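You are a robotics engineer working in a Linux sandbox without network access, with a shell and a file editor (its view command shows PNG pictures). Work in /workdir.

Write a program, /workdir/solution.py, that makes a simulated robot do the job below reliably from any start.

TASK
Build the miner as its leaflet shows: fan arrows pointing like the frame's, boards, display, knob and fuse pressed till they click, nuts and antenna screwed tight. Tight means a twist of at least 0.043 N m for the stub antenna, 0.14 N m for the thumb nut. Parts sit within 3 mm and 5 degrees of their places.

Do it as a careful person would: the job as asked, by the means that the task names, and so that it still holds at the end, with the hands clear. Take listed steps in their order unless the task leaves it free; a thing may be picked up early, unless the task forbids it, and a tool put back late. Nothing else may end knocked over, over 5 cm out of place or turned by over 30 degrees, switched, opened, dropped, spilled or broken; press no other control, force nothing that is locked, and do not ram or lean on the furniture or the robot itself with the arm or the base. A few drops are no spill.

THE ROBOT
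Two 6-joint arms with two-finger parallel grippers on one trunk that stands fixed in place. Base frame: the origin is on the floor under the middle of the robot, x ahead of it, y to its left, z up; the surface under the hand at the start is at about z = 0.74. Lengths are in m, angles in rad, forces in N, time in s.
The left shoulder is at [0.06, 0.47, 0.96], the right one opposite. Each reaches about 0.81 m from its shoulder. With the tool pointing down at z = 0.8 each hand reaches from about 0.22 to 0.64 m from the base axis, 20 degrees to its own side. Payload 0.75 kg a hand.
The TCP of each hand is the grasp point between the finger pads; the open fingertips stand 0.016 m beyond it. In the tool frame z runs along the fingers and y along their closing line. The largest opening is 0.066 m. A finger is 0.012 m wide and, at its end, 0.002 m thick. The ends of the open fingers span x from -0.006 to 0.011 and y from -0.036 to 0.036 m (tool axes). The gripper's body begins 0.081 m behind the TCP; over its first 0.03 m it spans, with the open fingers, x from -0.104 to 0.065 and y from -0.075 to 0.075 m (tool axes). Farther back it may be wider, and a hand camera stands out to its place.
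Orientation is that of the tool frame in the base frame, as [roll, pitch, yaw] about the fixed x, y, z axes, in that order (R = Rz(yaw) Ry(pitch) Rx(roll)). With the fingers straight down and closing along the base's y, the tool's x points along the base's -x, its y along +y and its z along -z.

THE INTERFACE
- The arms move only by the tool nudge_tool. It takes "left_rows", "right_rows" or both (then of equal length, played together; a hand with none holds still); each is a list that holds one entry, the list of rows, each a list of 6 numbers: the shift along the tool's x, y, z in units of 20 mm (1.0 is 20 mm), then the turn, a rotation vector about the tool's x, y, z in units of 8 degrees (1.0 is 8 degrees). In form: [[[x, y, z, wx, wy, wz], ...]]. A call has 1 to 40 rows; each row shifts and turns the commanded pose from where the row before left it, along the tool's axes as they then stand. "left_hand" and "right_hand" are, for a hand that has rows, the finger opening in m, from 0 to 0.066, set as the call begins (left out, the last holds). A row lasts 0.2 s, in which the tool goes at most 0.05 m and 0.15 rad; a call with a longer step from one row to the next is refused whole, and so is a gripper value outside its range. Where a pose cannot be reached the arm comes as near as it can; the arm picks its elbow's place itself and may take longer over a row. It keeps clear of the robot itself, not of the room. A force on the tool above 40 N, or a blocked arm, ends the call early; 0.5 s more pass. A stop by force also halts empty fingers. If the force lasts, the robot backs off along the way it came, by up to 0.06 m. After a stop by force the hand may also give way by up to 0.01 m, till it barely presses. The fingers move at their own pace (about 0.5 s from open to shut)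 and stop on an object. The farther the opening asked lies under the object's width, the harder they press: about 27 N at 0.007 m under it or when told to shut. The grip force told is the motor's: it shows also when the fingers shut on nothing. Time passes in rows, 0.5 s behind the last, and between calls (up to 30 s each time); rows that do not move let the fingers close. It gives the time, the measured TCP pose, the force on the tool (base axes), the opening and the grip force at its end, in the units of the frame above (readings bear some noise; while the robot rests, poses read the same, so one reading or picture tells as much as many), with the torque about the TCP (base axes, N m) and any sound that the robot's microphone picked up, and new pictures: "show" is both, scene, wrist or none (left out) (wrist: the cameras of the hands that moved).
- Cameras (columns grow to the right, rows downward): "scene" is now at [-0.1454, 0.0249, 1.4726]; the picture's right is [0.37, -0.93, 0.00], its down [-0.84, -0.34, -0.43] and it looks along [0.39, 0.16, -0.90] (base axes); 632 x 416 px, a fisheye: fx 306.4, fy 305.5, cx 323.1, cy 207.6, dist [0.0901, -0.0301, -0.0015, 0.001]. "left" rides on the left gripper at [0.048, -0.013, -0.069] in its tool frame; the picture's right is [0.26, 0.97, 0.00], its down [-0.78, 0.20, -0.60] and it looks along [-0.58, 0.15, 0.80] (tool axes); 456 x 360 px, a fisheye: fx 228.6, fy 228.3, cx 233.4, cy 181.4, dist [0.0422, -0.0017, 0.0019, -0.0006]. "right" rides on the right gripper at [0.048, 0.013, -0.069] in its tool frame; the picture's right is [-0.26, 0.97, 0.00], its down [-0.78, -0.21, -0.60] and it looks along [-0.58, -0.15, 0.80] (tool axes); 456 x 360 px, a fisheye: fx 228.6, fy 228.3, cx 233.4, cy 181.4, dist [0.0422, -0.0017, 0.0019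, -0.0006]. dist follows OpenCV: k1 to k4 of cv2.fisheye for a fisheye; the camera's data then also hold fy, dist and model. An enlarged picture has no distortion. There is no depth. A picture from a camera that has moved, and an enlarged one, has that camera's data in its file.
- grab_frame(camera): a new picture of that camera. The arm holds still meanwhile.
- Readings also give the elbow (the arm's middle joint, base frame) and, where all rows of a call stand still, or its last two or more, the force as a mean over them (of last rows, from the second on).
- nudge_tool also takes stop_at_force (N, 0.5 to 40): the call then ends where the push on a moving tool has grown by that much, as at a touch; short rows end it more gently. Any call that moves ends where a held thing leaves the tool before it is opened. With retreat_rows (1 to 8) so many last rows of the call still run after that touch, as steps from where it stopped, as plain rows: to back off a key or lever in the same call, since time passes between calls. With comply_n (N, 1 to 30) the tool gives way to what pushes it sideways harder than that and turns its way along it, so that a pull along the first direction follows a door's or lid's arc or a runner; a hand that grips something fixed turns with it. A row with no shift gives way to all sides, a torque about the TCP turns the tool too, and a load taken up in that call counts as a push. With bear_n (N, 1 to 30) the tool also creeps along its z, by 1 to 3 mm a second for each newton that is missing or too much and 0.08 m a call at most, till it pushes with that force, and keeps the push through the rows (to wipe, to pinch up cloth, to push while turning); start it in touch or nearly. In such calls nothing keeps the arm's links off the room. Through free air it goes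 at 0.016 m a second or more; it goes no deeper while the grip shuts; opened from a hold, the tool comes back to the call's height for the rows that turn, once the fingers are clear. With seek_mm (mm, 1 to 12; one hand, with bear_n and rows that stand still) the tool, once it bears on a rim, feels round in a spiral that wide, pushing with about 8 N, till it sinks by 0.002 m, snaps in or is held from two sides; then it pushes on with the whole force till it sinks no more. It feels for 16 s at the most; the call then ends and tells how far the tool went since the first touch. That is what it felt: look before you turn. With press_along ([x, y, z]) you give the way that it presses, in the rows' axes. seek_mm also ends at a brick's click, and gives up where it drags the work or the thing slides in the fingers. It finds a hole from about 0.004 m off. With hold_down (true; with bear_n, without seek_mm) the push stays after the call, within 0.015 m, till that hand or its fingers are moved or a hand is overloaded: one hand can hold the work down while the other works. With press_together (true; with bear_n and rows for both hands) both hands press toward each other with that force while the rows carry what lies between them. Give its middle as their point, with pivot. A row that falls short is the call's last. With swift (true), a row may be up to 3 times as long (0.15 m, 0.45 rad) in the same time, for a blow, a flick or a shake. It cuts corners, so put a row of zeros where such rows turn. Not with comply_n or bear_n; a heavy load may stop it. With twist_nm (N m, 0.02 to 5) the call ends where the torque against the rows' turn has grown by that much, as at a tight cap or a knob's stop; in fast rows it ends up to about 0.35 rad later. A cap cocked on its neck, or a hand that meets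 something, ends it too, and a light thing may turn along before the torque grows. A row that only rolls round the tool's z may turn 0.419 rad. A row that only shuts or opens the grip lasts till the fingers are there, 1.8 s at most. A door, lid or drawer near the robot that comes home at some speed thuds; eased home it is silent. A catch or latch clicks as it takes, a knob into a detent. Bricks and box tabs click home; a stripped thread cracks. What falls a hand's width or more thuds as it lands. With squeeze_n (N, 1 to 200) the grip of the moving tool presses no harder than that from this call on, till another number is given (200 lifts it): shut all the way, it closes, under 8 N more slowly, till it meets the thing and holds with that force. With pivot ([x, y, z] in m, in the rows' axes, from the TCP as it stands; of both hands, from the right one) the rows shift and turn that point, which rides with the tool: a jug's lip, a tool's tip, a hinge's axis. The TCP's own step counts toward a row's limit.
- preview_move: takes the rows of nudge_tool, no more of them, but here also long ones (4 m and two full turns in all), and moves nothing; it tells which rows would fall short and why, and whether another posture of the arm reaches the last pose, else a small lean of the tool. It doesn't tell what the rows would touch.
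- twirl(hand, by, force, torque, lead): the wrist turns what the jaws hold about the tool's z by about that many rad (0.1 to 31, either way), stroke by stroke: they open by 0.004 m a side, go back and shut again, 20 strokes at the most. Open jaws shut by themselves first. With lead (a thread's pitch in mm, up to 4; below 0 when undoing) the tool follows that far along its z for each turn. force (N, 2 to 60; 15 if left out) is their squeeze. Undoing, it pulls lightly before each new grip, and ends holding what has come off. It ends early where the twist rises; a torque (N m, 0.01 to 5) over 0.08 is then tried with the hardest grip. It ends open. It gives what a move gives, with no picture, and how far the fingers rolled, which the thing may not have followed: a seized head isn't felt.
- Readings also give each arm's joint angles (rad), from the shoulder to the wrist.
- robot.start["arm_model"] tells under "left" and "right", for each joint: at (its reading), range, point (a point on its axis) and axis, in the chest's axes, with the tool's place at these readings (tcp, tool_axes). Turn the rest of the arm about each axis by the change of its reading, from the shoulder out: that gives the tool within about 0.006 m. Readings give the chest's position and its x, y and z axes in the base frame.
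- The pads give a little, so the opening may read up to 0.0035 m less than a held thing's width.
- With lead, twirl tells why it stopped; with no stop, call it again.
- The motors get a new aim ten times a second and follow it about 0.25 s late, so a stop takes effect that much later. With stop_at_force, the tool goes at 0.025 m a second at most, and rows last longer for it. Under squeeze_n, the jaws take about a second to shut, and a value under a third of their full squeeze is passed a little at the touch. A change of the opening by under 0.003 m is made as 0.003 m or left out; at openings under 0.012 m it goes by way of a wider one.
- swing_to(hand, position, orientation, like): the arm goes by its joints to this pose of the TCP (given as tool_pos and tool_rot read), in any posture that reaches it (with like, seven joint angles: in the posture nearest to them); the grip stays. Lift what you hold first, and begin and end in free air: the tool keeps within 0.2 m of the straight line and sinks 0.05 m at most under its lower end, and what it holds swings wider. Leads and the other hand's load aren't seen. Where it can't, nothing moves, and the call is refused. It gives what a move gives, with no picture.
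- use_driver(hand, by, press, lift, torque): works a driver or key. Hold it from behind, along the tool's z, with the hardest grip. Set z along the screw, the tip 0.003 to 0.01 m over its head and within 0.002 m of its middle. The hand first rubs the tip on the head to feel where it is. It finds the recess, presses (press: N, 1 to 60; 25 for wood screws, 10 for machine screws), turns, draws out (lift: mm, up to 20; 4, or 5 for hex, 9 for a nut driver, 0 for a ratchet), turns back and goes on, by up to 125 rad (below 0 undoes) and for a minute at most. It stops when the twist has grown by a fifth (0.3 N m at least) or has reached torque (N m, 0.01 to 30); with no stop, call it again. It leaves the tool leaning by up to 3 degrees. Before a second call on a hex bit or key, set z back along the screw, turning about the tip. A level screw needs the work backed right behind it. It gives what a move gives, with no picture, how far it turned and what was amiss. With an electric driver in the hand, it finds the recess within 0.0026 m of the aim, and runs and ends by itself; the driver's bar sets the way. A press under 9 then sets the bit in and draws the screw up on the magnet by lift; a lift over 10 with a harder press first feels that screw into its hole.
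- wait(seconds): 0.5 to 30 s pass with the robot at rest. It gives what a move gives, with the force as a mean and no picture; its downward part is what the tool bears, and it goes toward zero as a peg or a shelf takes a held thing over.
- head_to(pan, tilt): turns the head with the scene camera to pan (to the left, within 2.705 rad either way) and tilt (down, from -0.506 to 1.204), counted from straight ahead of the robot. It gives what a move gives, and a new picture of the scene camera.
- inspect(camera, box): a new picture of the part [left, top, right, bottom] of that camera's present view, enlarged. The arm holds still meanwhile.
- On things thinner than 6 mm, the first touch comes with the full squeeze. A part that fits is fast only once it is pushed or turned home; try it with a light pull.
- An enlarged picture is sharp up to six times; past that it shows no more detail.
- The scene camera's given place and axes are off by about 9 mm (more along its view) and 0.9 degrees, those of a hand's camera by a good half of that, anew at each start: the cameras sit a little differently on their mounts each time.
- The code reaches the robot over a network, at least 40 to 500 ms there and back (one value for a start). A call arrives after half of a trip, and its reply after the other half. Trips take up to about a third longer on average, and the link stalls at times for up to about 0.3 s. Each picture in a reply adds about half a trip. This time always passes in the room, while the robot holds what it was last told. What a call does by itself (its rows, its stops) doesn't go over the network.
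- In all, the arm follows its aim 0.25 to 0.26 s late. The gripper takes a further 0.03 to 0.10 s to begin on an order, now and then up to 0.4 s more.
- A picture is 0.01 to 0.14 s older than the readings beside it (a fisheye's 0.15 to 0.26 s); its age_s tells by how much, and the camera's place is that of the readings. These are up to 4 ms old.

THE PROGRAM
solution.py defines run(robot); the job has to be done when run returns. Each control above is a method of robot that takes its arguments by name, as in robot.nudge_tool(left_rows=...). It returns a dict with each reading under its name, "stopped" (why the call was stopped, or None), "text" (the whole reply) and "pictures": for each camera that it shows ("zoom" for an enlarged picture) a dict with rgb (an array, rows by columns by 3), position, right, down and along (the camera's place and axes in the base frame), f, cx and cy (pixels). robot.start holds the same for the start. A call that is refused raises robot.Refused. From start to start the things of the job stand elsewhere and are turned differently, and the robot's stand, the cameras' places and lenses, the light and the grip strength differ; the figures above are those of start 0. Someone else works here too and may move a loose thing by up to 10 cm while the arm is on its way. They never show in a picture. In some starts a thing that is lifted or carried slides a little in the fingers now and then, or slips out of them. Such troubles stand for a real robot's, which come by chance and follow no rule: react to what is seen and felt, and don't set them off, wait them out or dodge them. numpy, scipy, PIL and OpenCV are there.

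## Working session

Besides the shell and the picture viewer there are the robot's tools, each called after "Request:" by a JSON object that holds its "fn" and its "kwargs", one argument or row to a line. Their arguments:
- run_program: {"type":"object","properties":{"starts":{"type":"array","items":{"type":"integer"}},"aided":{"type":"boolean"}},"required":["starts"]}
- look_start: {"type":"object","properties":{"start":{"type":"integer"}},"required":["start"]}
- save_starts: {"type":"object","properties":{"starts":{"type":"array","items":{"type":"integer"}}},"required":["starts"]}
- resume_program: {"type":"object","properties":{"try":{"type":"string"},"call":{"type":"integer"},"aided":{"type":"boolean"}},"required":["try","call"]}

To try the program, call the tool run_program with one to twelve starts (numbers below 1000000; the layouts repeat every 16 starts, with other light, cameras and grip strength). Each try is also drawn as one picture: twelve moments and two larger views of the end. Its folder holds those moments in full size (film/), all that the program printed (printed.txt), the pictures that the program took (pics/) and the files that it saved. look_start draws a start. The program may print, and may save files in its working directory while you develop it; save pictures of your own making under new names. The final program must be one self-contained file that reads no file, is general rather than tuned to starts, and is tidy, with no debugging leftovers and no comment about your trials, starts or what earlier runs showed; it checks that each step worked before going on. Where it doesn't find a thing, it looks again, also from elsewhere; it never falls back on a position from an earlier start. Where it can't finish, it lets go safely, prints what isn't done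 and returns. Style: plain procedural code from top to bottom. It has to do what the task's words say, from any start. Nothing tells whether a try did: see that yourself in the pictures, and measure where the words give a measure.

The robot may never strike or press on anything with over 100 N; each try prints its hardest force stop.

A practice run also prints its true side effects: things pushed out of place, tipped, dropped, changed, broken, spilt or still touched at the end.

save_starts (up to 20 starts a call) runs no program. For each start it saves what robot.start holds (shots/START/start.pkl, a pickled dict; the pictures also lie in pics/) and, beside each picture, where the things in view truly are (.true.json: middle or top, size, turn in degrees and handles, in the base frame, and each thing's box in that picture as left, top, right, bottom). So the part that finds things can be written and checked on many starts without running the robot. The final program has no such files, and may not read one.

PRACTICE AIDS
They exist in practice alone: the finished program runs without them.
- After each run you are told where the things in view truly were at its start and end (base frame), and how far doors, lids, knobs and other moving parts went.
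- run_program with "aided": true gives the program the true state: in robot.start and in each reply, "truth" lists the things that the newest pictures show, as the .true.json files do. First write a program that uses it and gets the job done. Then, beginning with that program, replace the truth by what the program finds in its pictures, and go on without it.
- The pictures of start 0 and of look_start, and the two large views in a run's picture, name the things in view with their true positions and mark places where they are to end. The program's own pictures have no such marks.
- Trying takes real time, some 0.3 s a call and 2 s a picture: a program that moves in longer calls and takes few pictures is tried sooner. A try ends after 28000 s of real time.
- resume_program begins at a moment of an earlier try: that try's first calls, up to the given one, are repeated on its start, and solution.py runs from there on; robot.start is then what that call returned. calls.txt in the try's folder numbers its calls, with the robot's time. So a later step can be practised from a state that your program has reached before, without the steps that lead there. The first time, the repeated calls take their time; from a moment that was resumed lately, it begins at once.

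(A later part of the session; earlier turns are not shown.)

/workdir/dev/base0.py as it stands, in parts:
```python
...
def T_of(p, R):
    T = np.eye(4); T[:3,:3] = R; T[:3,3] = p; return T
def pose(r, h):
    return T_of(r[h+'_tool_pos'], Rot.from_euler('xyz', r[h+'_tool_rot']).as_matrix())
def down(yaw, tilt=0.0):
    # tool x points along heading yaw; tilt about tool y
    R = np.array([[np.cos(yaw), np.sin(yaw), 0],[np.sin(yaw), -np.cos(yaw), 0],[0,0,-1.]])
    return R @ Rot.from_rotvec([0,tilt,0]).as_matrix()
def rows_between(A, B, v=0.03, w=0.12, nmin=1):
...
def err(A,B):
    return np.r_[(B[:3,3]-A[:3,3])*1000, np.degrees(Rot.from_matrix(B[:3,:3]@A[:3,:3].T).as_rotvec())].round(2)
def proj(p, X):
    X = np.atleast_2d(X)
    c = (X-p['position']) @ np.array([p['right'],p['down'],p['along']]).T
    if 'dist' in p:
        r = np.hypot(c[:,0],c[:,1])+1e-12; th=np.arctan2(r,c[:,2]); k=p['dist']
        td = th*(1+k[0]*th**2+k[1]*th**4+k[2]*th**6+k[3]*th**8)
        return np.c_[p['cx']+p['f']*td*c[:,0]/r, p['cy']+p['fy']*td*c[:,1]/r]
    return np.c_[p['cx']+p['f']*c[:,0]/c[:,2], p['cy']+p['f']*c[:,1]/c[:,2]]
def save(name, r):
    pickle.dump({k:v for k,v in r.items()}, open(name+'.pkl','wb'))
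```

View /workdir/dev/tops0.jpg

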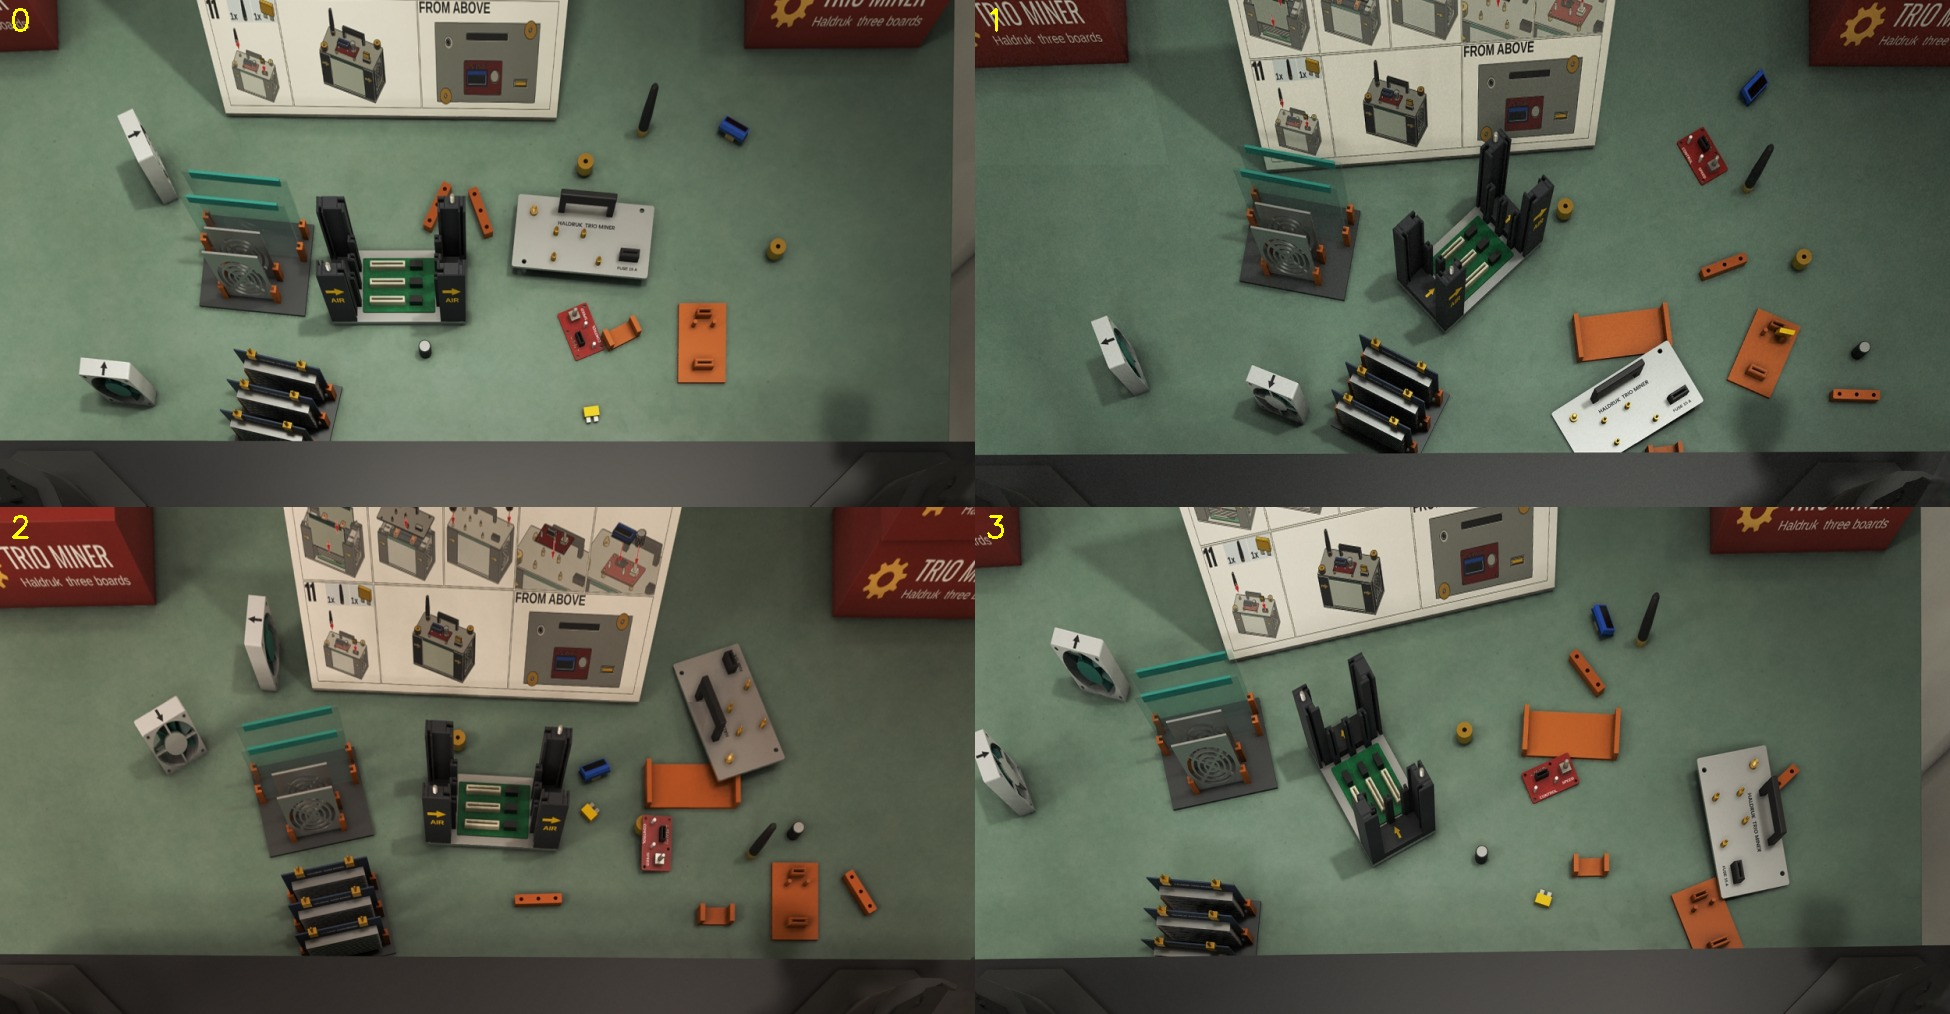

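View /workdir/dev/tops1.jpg

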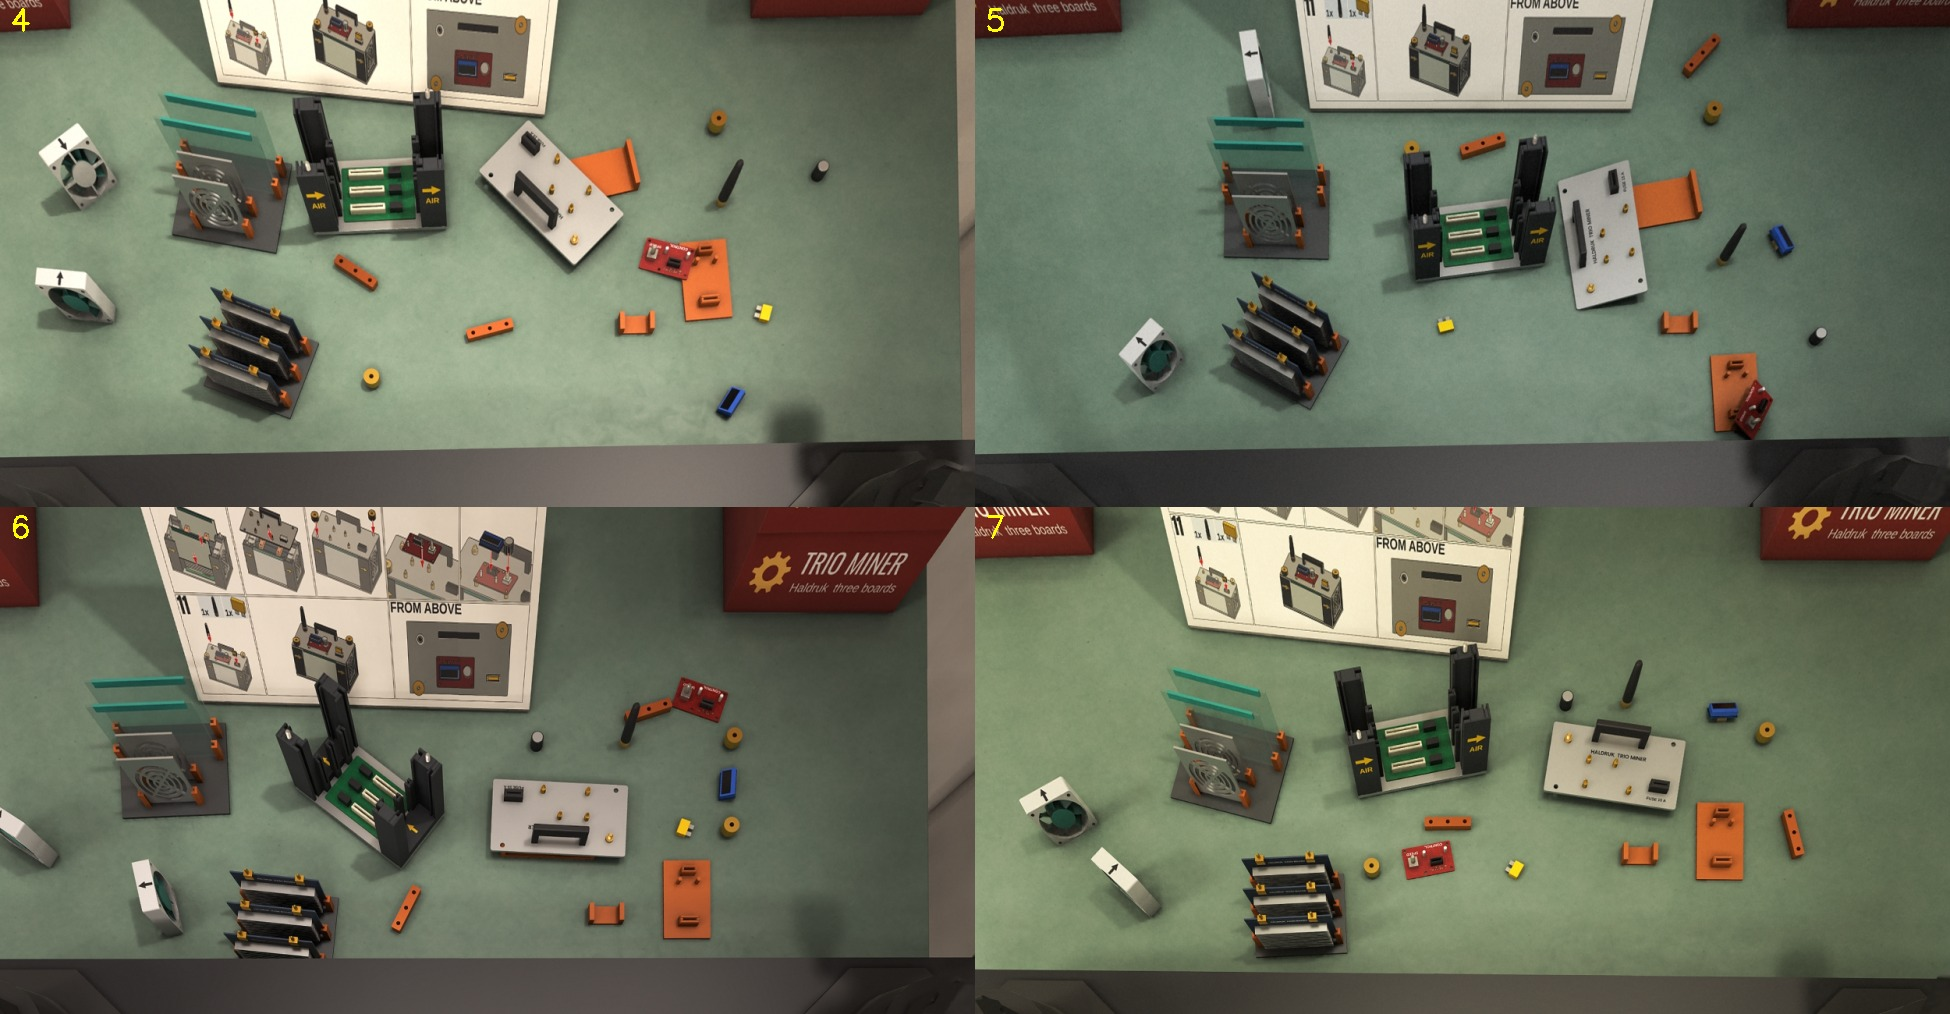

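View /workdir/dev/tops2.jpg

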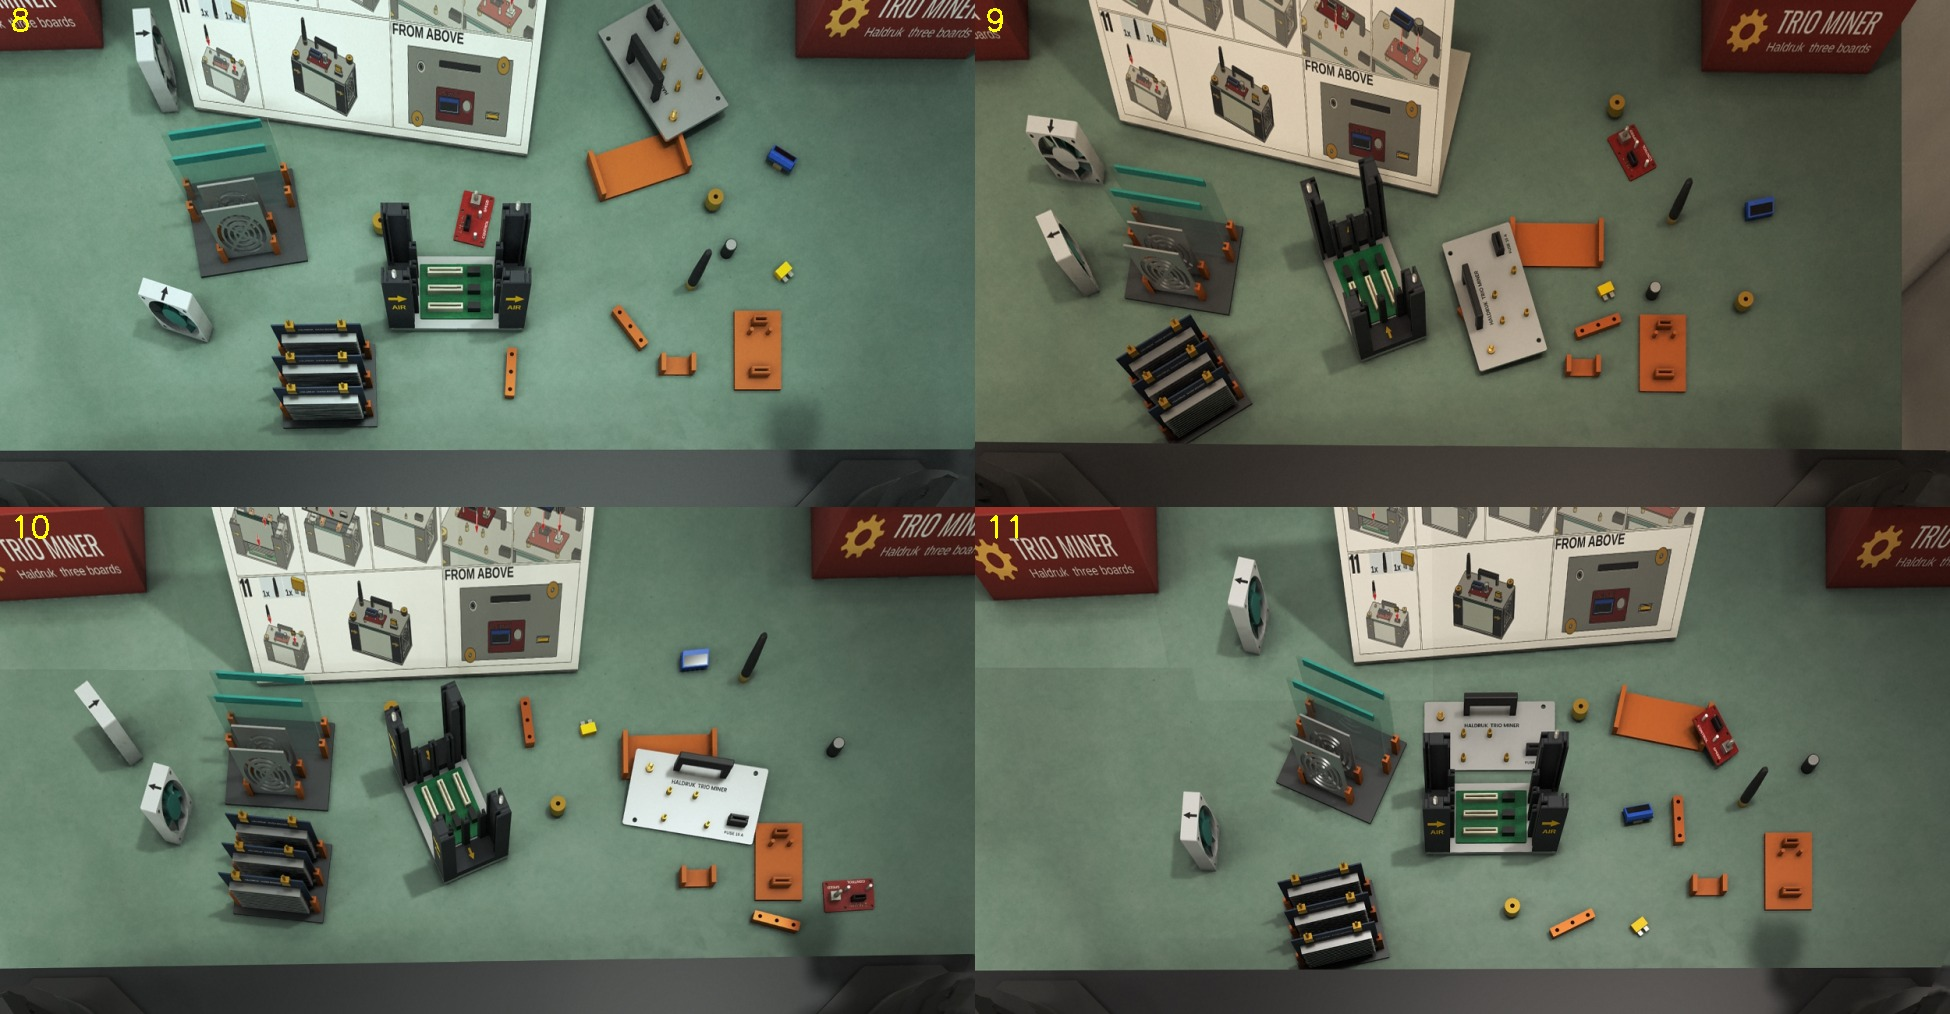

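View /workdir/dev/tops3.jpg

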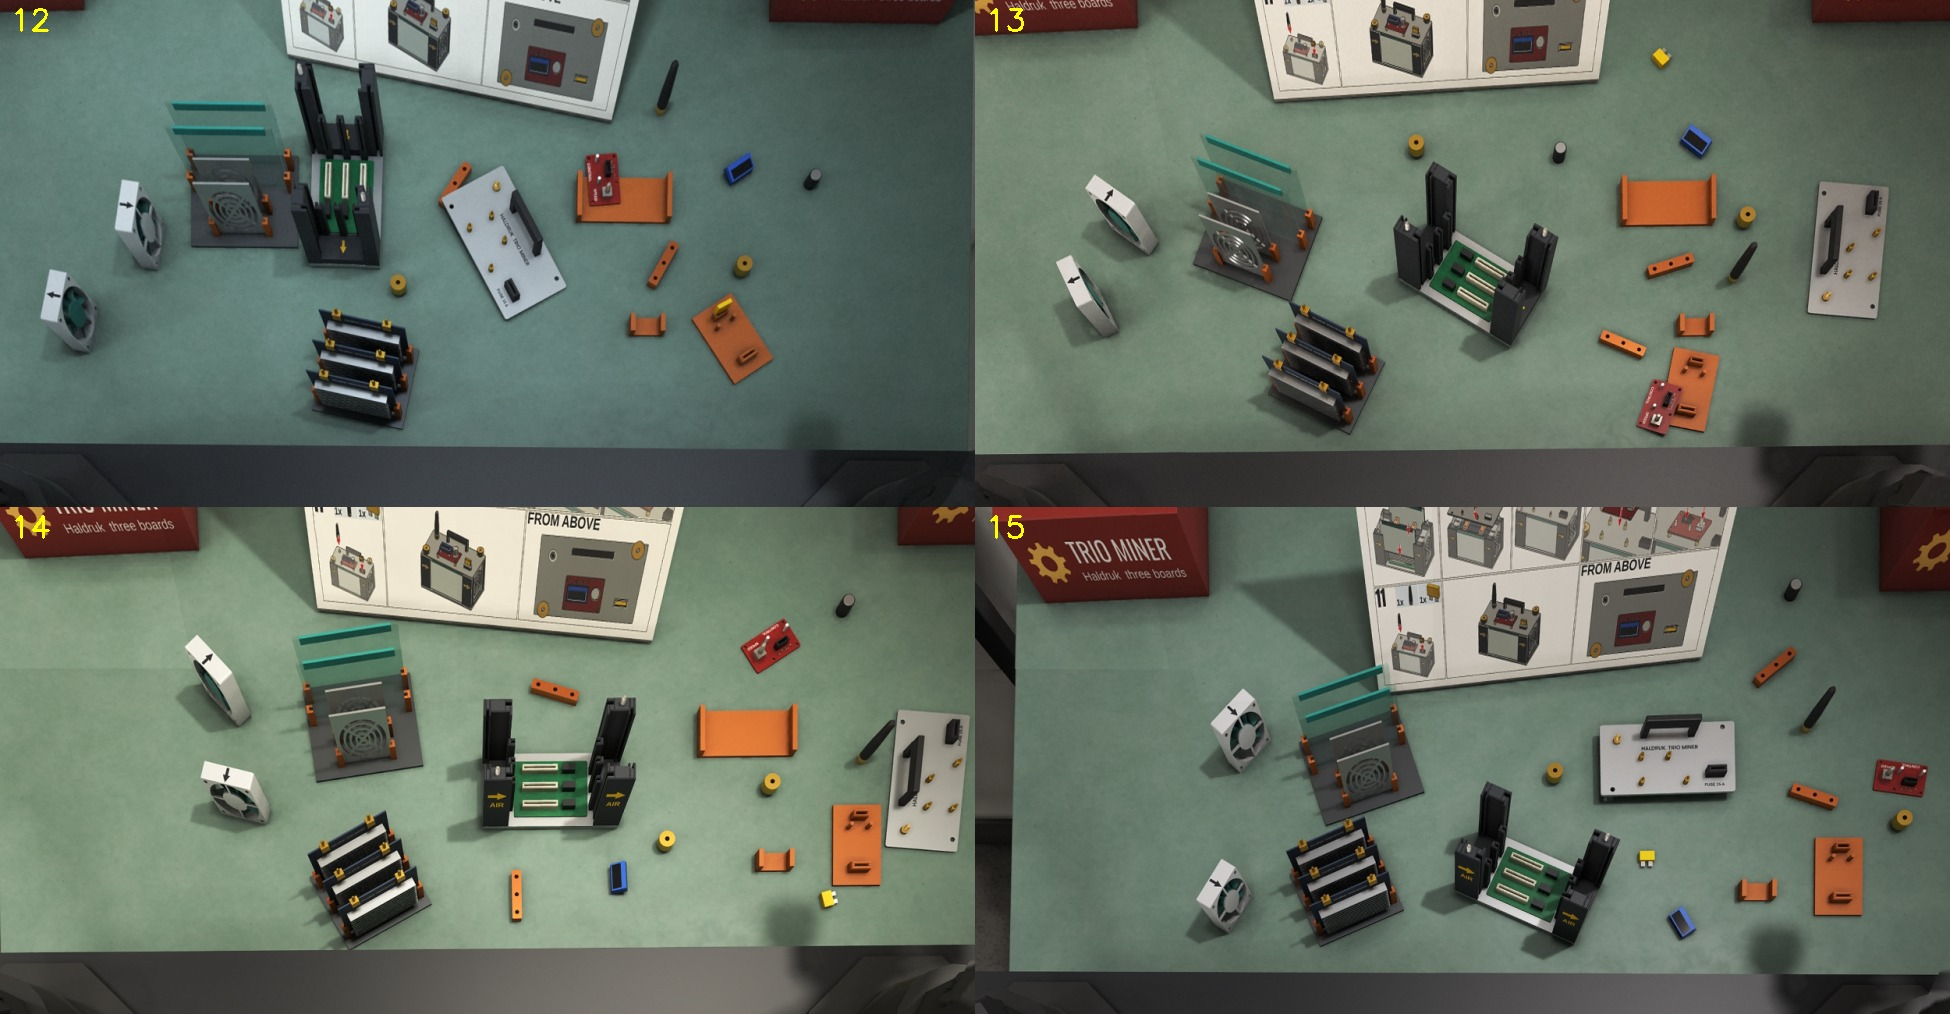

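```bash
cd /workdir
cat >> dev/base0.py <<'EOF'
SG={'left':1.0,'right':-1.0}
CAM_T={'left':np.array([0.048,-0.013,-0.069]),'right':np.array([0.048,0.013,-0.069])}
def rx(a): c,s=np.cos(a),np.sin(a); return np.array([[1,0,0],[0,c,-s],[0,s,c]])
def ry(a): c,s=np.cos(a),np.sin(a); return np.array([[c,0,s],[0,1,0],[-s,0,c]])
def rz(a): c,s=np.cos(a),np.sin(a); return np.array([[c,-s,0],[s,c,0],[0,0,1]])
LU=np.hypot(0.3,0.05955); AU=np.arctan2(0.05955,0.3)
TOOL=np.array([[0,0,1],[0,1,0],[-1,0,0.]])
def fk(h,q):
    s=SG[h]; R0=rz(-s*q[0]); R1=R0@ry(q[1]); R2=R1@ry(q[2]-np.pi/2)
    W=np.array([0.06,0.47*s,0.96])+R1@[0.05955,0,0.3]+R2@[0.3,0,0]
    R=R2@rx(-s*q[3])@ry(q[4])@rx(-s*q[5])@TOOL
    return T_of(W+0.2*R[:,2],R)
def ik(h,T):
    s=SG[h]; d=T[:3,3]-0.2*T[:3,2]-[0.06,0.47*s,0.96]; D=np.linalg.norm(d)
    if D>0.603: return None
    q0=-s*np.arctan2(d[1],d[0])
    q1=np.arctan2(np.hypot(d[0],d[1]),d[2])-np.arccos((LU**2+D*D-0.09)/(2*LU*D))-AU
    q2=np.pi-np.arccos((LU**2+0.09-D*D)/(2*LU*0.3))+AU
    M=(rz(-s*q0)@ry(q1+q2-np.pi/2)).T@T[:3,:3]@TOOL.T
    q4=np.arccos(np.clip(M[0,0],-1,1)); q3=-s*np.arctan2(M[1,0],-M[2,0]); q5=-s*np.arctan2(M[0,1],M[0,2])
    return np.array([q0,q1,q2,q3,q4,q5])
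def joints(r,h): return np.delete(np.array(r[h+'_joint angles']),2)
class Arm:
    def __init__(s,robot,h):
        s.robot=robot; s.h=h; s.r=robot.start; s.C=pose(s.r,h)
    def goq(s,B,**k):
        q0=ik(s.h,s.C); q1=ik(s.h,B)
        n=max(2,int(np.ceil(np.abs(q1-q0).max()/0.085)))
        rows=[]; A=s.C
        for i in range(1,n+1):
            T=fk(s.h,q0+(q1-q0)*i/n); rows+=rows_between(A,T,v=0.045,w=0.14); A=T
        for i in range(0,len(rows),38):
            s.r=s.robot.nudge_tool(**{s.h+'_rows':[rows[i:i+38]+[[0.]*6]*2]},**k)
        s.C=B
        return s.r
    def go(s,B,v=0.03,**k):
        s.r=s.robot.nudge_tool(**{s.h+'_rows':[rows_between(s.C,B,v=v)+[[0.]*6]]},**k); s.C=B
        return s.r
def look_pose(h,P,yaw,tilt,d):
    R=down(yaw,tilt); v=np.array([-0.3,0.075*SG[h],0.95]); v/=np.linalg.norm(v)
    return T_of(np.array(P)-R@(CAM_T[h]+d*v),R)
def okq(q): return q is not None and abs(q[5])<3.0 and 0.3<q[4]<2.15 and abs(q[3])<1.4 and q[1]<1.2 and q[2]<3.0
EOF
python3 - <<'EOF'
exec(open('/workdir/dev/base0.py').read())
r=pickle.load(open('/workdir/shots/0/start.pkl','rb'))
for h in SG:
    print(err(pose(r,h),fk(h,joints(r,h))), ik(h,pose(r,h)), joints(r,h))
    p=r['pictures'][h]; Tc=T_of(p['position'],np.array([p['right'],p['down'],p['along']]).T)
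    print(np.linalg.inv(pose(r,h))@Tc)
q=np.array([.3,.2,1.2,.4,1.1,-2]); print(ik('left',fk('left',q)),ik('right',fk('right',q)))
EOF
cat dev/base0.py - > solution.py <<'EOF'
def run(robot):
    L,R=Arm(robot,'left'),Arm(robot,'right')
    R.goq(T_of([0.27,-0.56,1.10],down(np.pi)))
    robot.head_to(pan=0.15,tilt=0.9)
    n=0
    def views(A,name,P,size,d,yaws,tilts,zmin,zooms=((0,0,0),)):
        nonlocal n
        c=[]
        for y in yaws:
            for t in tilts:
                for dd in (d,d+.02,d+.04,d+.06):
                    T=look_pose(A.h,P,np.radians(y),np.radians(t),dd)
                    q=ik(A.h,T)
                    body=np.array([[a,b,-0.081,1] for a in(-.104,.065) for b in (-.075,.075)])@T.T
                    if okq(q) and T[2,3]>zmin and body[:,2].min()>zmin: c.append((q[5],y,t,T,dd)); break
        for _,y,t,T,dd in sorted(c,key=lambda a:a[0]):
            A.goq(T); r=A.go(T,show='wrist'); p=r['pictures'][A.h]
            r['zooms']=[]
            for sz,off in zip(size,zooms):
                uv=proj(p,np.array(P)+off)[0]; w=max(38,228*sz/dd/2)
                box=[int(max(0,uv[0]-w)),int(max(0,uv[1]-w)),int(min(456,uv[0]+w)),int(min(360,uv[1]+w))]
                r['zooms'].append(robot.inspect(camera=A.h,box=box)['pictures']['zoom'])
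            r['tag']=(name,y,t); r['cmd']=T; r['hand']=A.h
            save(f'v{n:03d}_{name}',r); n+=1
    F=np.array([0.415,0.1,0.78])
    views(L,'frame',F,[0.24,0.13,0.13],0.22,range(0,360,45),(-17,15),0.87,[(0,0,0),(0,.06,.01),(0,-.06,.01)])
    views(L,'tower',[0.382,0.17,0.82],[0.07],0.14,range(0,360,90),(-17,15),0.865)
    views(L,'rack',[0.44,0.283,0.78],[0.19],0.2,range(0,360,60),(-17,20),0.865)
    views(L,'hash',[0.25,0.243,0.79],[0.17],0.2,range(0,360,60),(-17,20),0.88)
    views(L,'fan',[0.279,0.442,0.78],[0.11],0.17,range(0,360,90),(-17,25),0.86)
EOF
```

```text
[ 0.23  0.01  0.28 -0.07 -0.05  0.04] [ 0.4856  0.0804  1.6775 -0.0006  1.4055  0.482 ] [0.485 0.08  1.677 0.    1.405 0.482]
[[ 0.2545 -0.7753 -0.5778  0.048 ]
 [ 0.9671  0.2039  0.1523 -0.0127]
 [-0.0003 -0.5976  0.8017 -0.0699]
 [ 0.      0.      0.      1.    ]]
[-0.01  0.33  0.33  0.21 -0.09  0.08] [0.9369 0.4381 1.0428 0.0012 1.6859 0.9313] [0.937 0.436 1.045 0.002 1.682 0.93 ]
[[-0.2567 -0.7744 -0.5783  0.0485]
 [ 0.9665 -0.2068 -0.152   0.0123]
 [-0.0018 -0.5979  0.8016 -0.0688]
 [ 0.      0.      0.      1.    ]]
[ 0.3  0.2  1.2  0.4  1.1 -2. ] [ 0.3  0.2  1.2  0.4  1.1 -2. ]
```

Request:
{"fn": "run_program", "kwargs": {
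  "starts": [0]
}}

```text
start 0: the program ran to its end; ended at 320 s after 175 calls; force stops 0; side effects: none; picture: runs/008_start0/film.png
truly, at the start (base frame, m): miner frame middle [0.415, 0.1, 0.786], turned -90.0 degrees; case fan middle [0.554, 0.406, 0.77], turned -65.0 degrees; case fan middle [0.279, 0.442, 0.77], turned -6.0 degrees; fan guard middle [0.402, 0.287, 0.78], turned -96.0 degrees; fan guard middle [0.43, 0.285, 0.78], turned -96.0 degrees; copper bus bar middle [0.508, -0.003, 0.744], turned 111.0 degrees; copper bus bar middle [0.516, 0.052, 0.744], turned -116.0 degrees; side panel middle [0.457, 0.282, 0.784], turned -96.0 degrees; side panel middle [0.485, 0.279, 0.784], turned -96.0 degrees; top deck middle [0.47, -0.131, 0.766], turned -95.0 degrees; hash board middle [0.213, 0.251, 0.78], turned -103.0 degrees; hash board middle [0.248, 0.243, 0.78], turned -103.0 degrees; hash board middle [0.283, 0.235, 0.78], turned -103.0 degrees; thumb nut middle [0.458, -0.375, 0.746], turned -81.0 degrees; thumb nut middle [0.565, -0.134, 0.746], turned 134.0 degrees; control board middle [0.36, -0.132, 0.748], turned 22.0 degrees
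truly, at the end (base frame, m): miner frame middle [0.415, 0.1, 0.786], turned -90.0 degrees; case fan middle [0.554, 0.406, 0.77], turned -65.0 degrees; case fan middle [0.279, 0.442, 0.77], turned -6.0 degrees; fan guard middle [0.402, 0.287, 0.78], turned -96.0 degrees; fan guard middle [0.43, 0.285, 0.78], turned -96.0 degrees; copper bus bar middle [0.508, -0.003, 0.744], turned 111.0 degrees; copper bus bar middle [0.516, 0.052, 0.744], turned -116.0 degrees; side panel middle [0.457, 0.282, 0.784], turned -96.0 degrees; side panel middle [0.485, 0.279, 0.784], turned -96.0 degrees; top deck middle [0.47, -0.131, 0.766], turned -95.0 degrees; hash board middle [0.213, 0.251, 0.78], turned -103.0 degrees; hash board middle [0.248, 0.243, 0.78], turned -103.0 degrees; hash board middle [0.283, 0.235, 0.78], turned -103.0 degrees; control board middle [0.36, -0.132, 0.748], turned 22.0 degrees; display module middle [0.61, -0.321, 0.744], turned 60.0 degrees; speed knob middle [0.334, 0.067, 0.747], turned 121.0 degrees
```

```bash
cd /workdir; ls $(ls -d runs/* | tail -1) | tr '\n' ' '
```

```text
calls.txt film film.png pics printed.txt solution.py v000_frame.pkl v001_frame.pkl v002_frame.pkl v003_frame.pkl v004_frame.pkl v005_frame.pkl v006_frame.pkl v007_frame.pkl v008_frame.pkl v009_frame.pkl v010_frame.pkl v011_tower.pkl v012_tower.pkl v013_tower.pkl v014_tower.pkl v015_tower.pkl v016_tower.pkl v017_tower.pkl v018_tower.pkl v019_rack.pkl v020_rack.pkl v021_rack.pkl v022_rack.pkl v023_rack.pkl v024_rack.pkl v025_rack.pkl v026_rack.pkl v027_rack.pkl v028_rack.pkl v029_rack.pkl v030_rack.pkl v031_hash.pkl v032_hash.pkl v033_hash.pkl v034_hash.pkl v035_hash.pkl v036_hash.pkl v037_hash.pkl v038_hash.pkl v039_hash.pkl v040_hash.pkl v041_hash.pkl v042_fan.pkl v043_fan.pkl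 v044_fan.pkl v045_fan.pkl v046_fan.pkl v047_fan.pkl v048_fan.pkl 
```

```bash
cd /workdir; cat > dev/mont.py <<'EOF'
import pickle,sys,glob,cv2,numpy as np
def gam(im,g=0.65): return (255*(im/255.)**g).astype(np.uint8)
def montage(ims,out,cols=3,size=None,labels=None):
    h=size or max(i.shape[0] for i in ims)
    ims=[cv2.resize(i,(int(i.shape[1]*h/i.shape[0]),h),interpolation=cv2.INTER_CUBIC if h>i.shape[0] else cv2.INTER_AREA) for i in ims]
    w=max(i.shape[1] for i in ims)
    rows=(len(ims)+cols-1)//cols
    M=np.zeros((rows*h,cols*w,3),np.uint8)
    for k,i in enumerate(ims):
        i=np.ascontiguousarray(i)
        if labels: cv2.putText(i,str(labels[k]),(4,16),0,0.55,(255,255,0),1)
        M[k//cols*h:k//cols*h+h,k%cols*w:k%cols*w+i.shape[1]]=i
    cv2.imwrite(out,M[...,::-1],[1,93])
if __name__=='__main__':
    run=sys.argv[1]; ims=[]; lab=[]
    for a in sys.argv[2].split(','):
        v,z=(a.split(':')+['0'])[:2]
        r=pickle.load(open(glob.glob(f'/workdir/runs/{run}*/v{int(v):03d}*.pkl')[0],'rb'))
        ims.append(gam(r['zooms'][int(z)]['rgb'] if z!='w' else r['pictures'][r['hand']]['rgb'])); lab.append(a+str(r['tag'][1:]))
    montage(ims,'/workdir/dev/m.jpg',int(sys.argv[3]),int(sys.argv[4]) if len(sys.argv)>4 else None,lab)
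EOF
python3 dev/mont.py 008 0,2,4,6,8,10 3
```

```text
(no output)
```

View /workdir/dev/m.jpg

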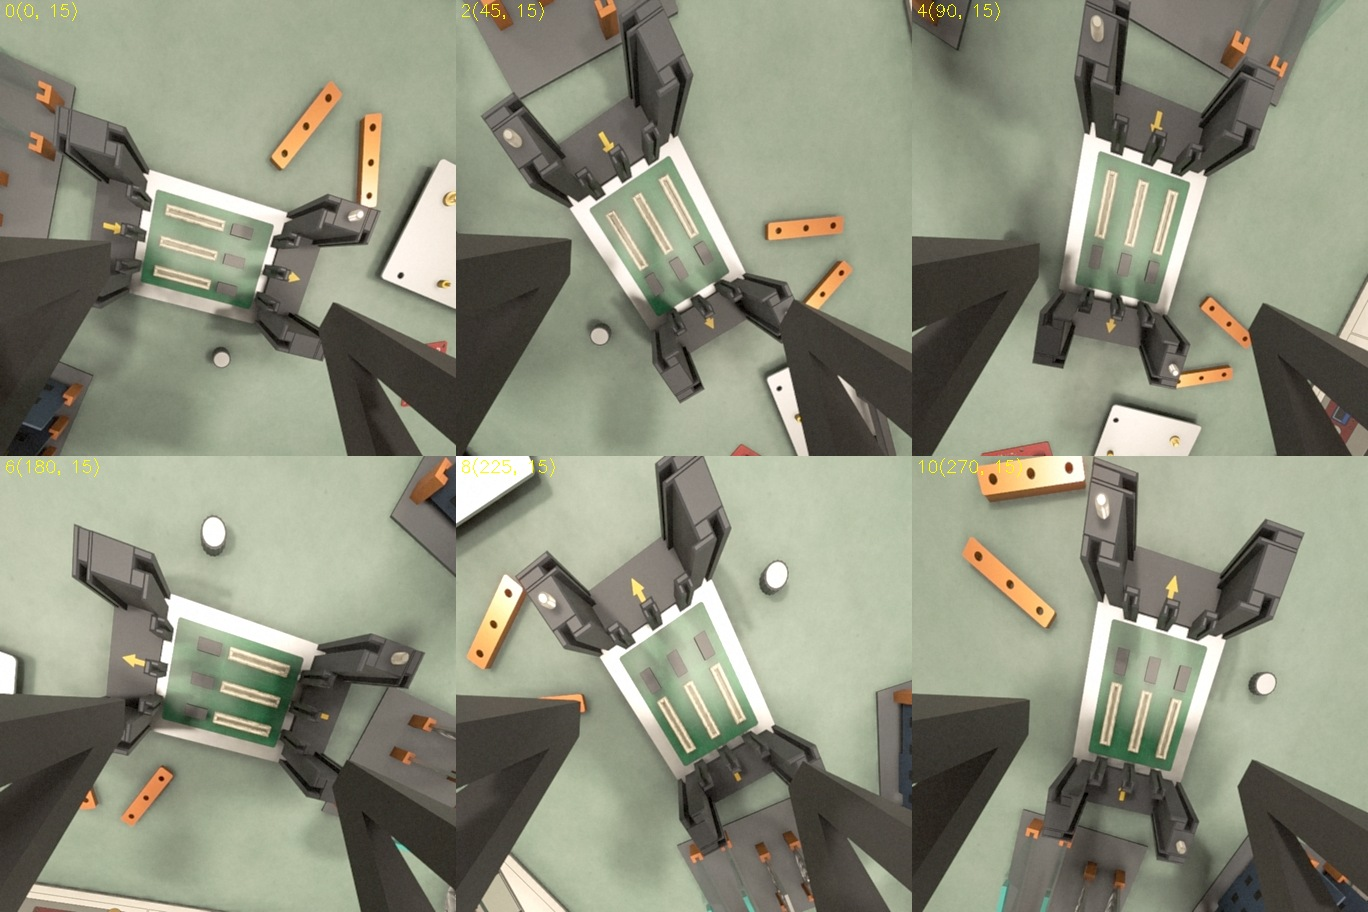

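```bash
cd /workdir; python3 dev/mont.py 008 11,12,13,14,15,16,17,18 4 
```

```text
(no output)
```

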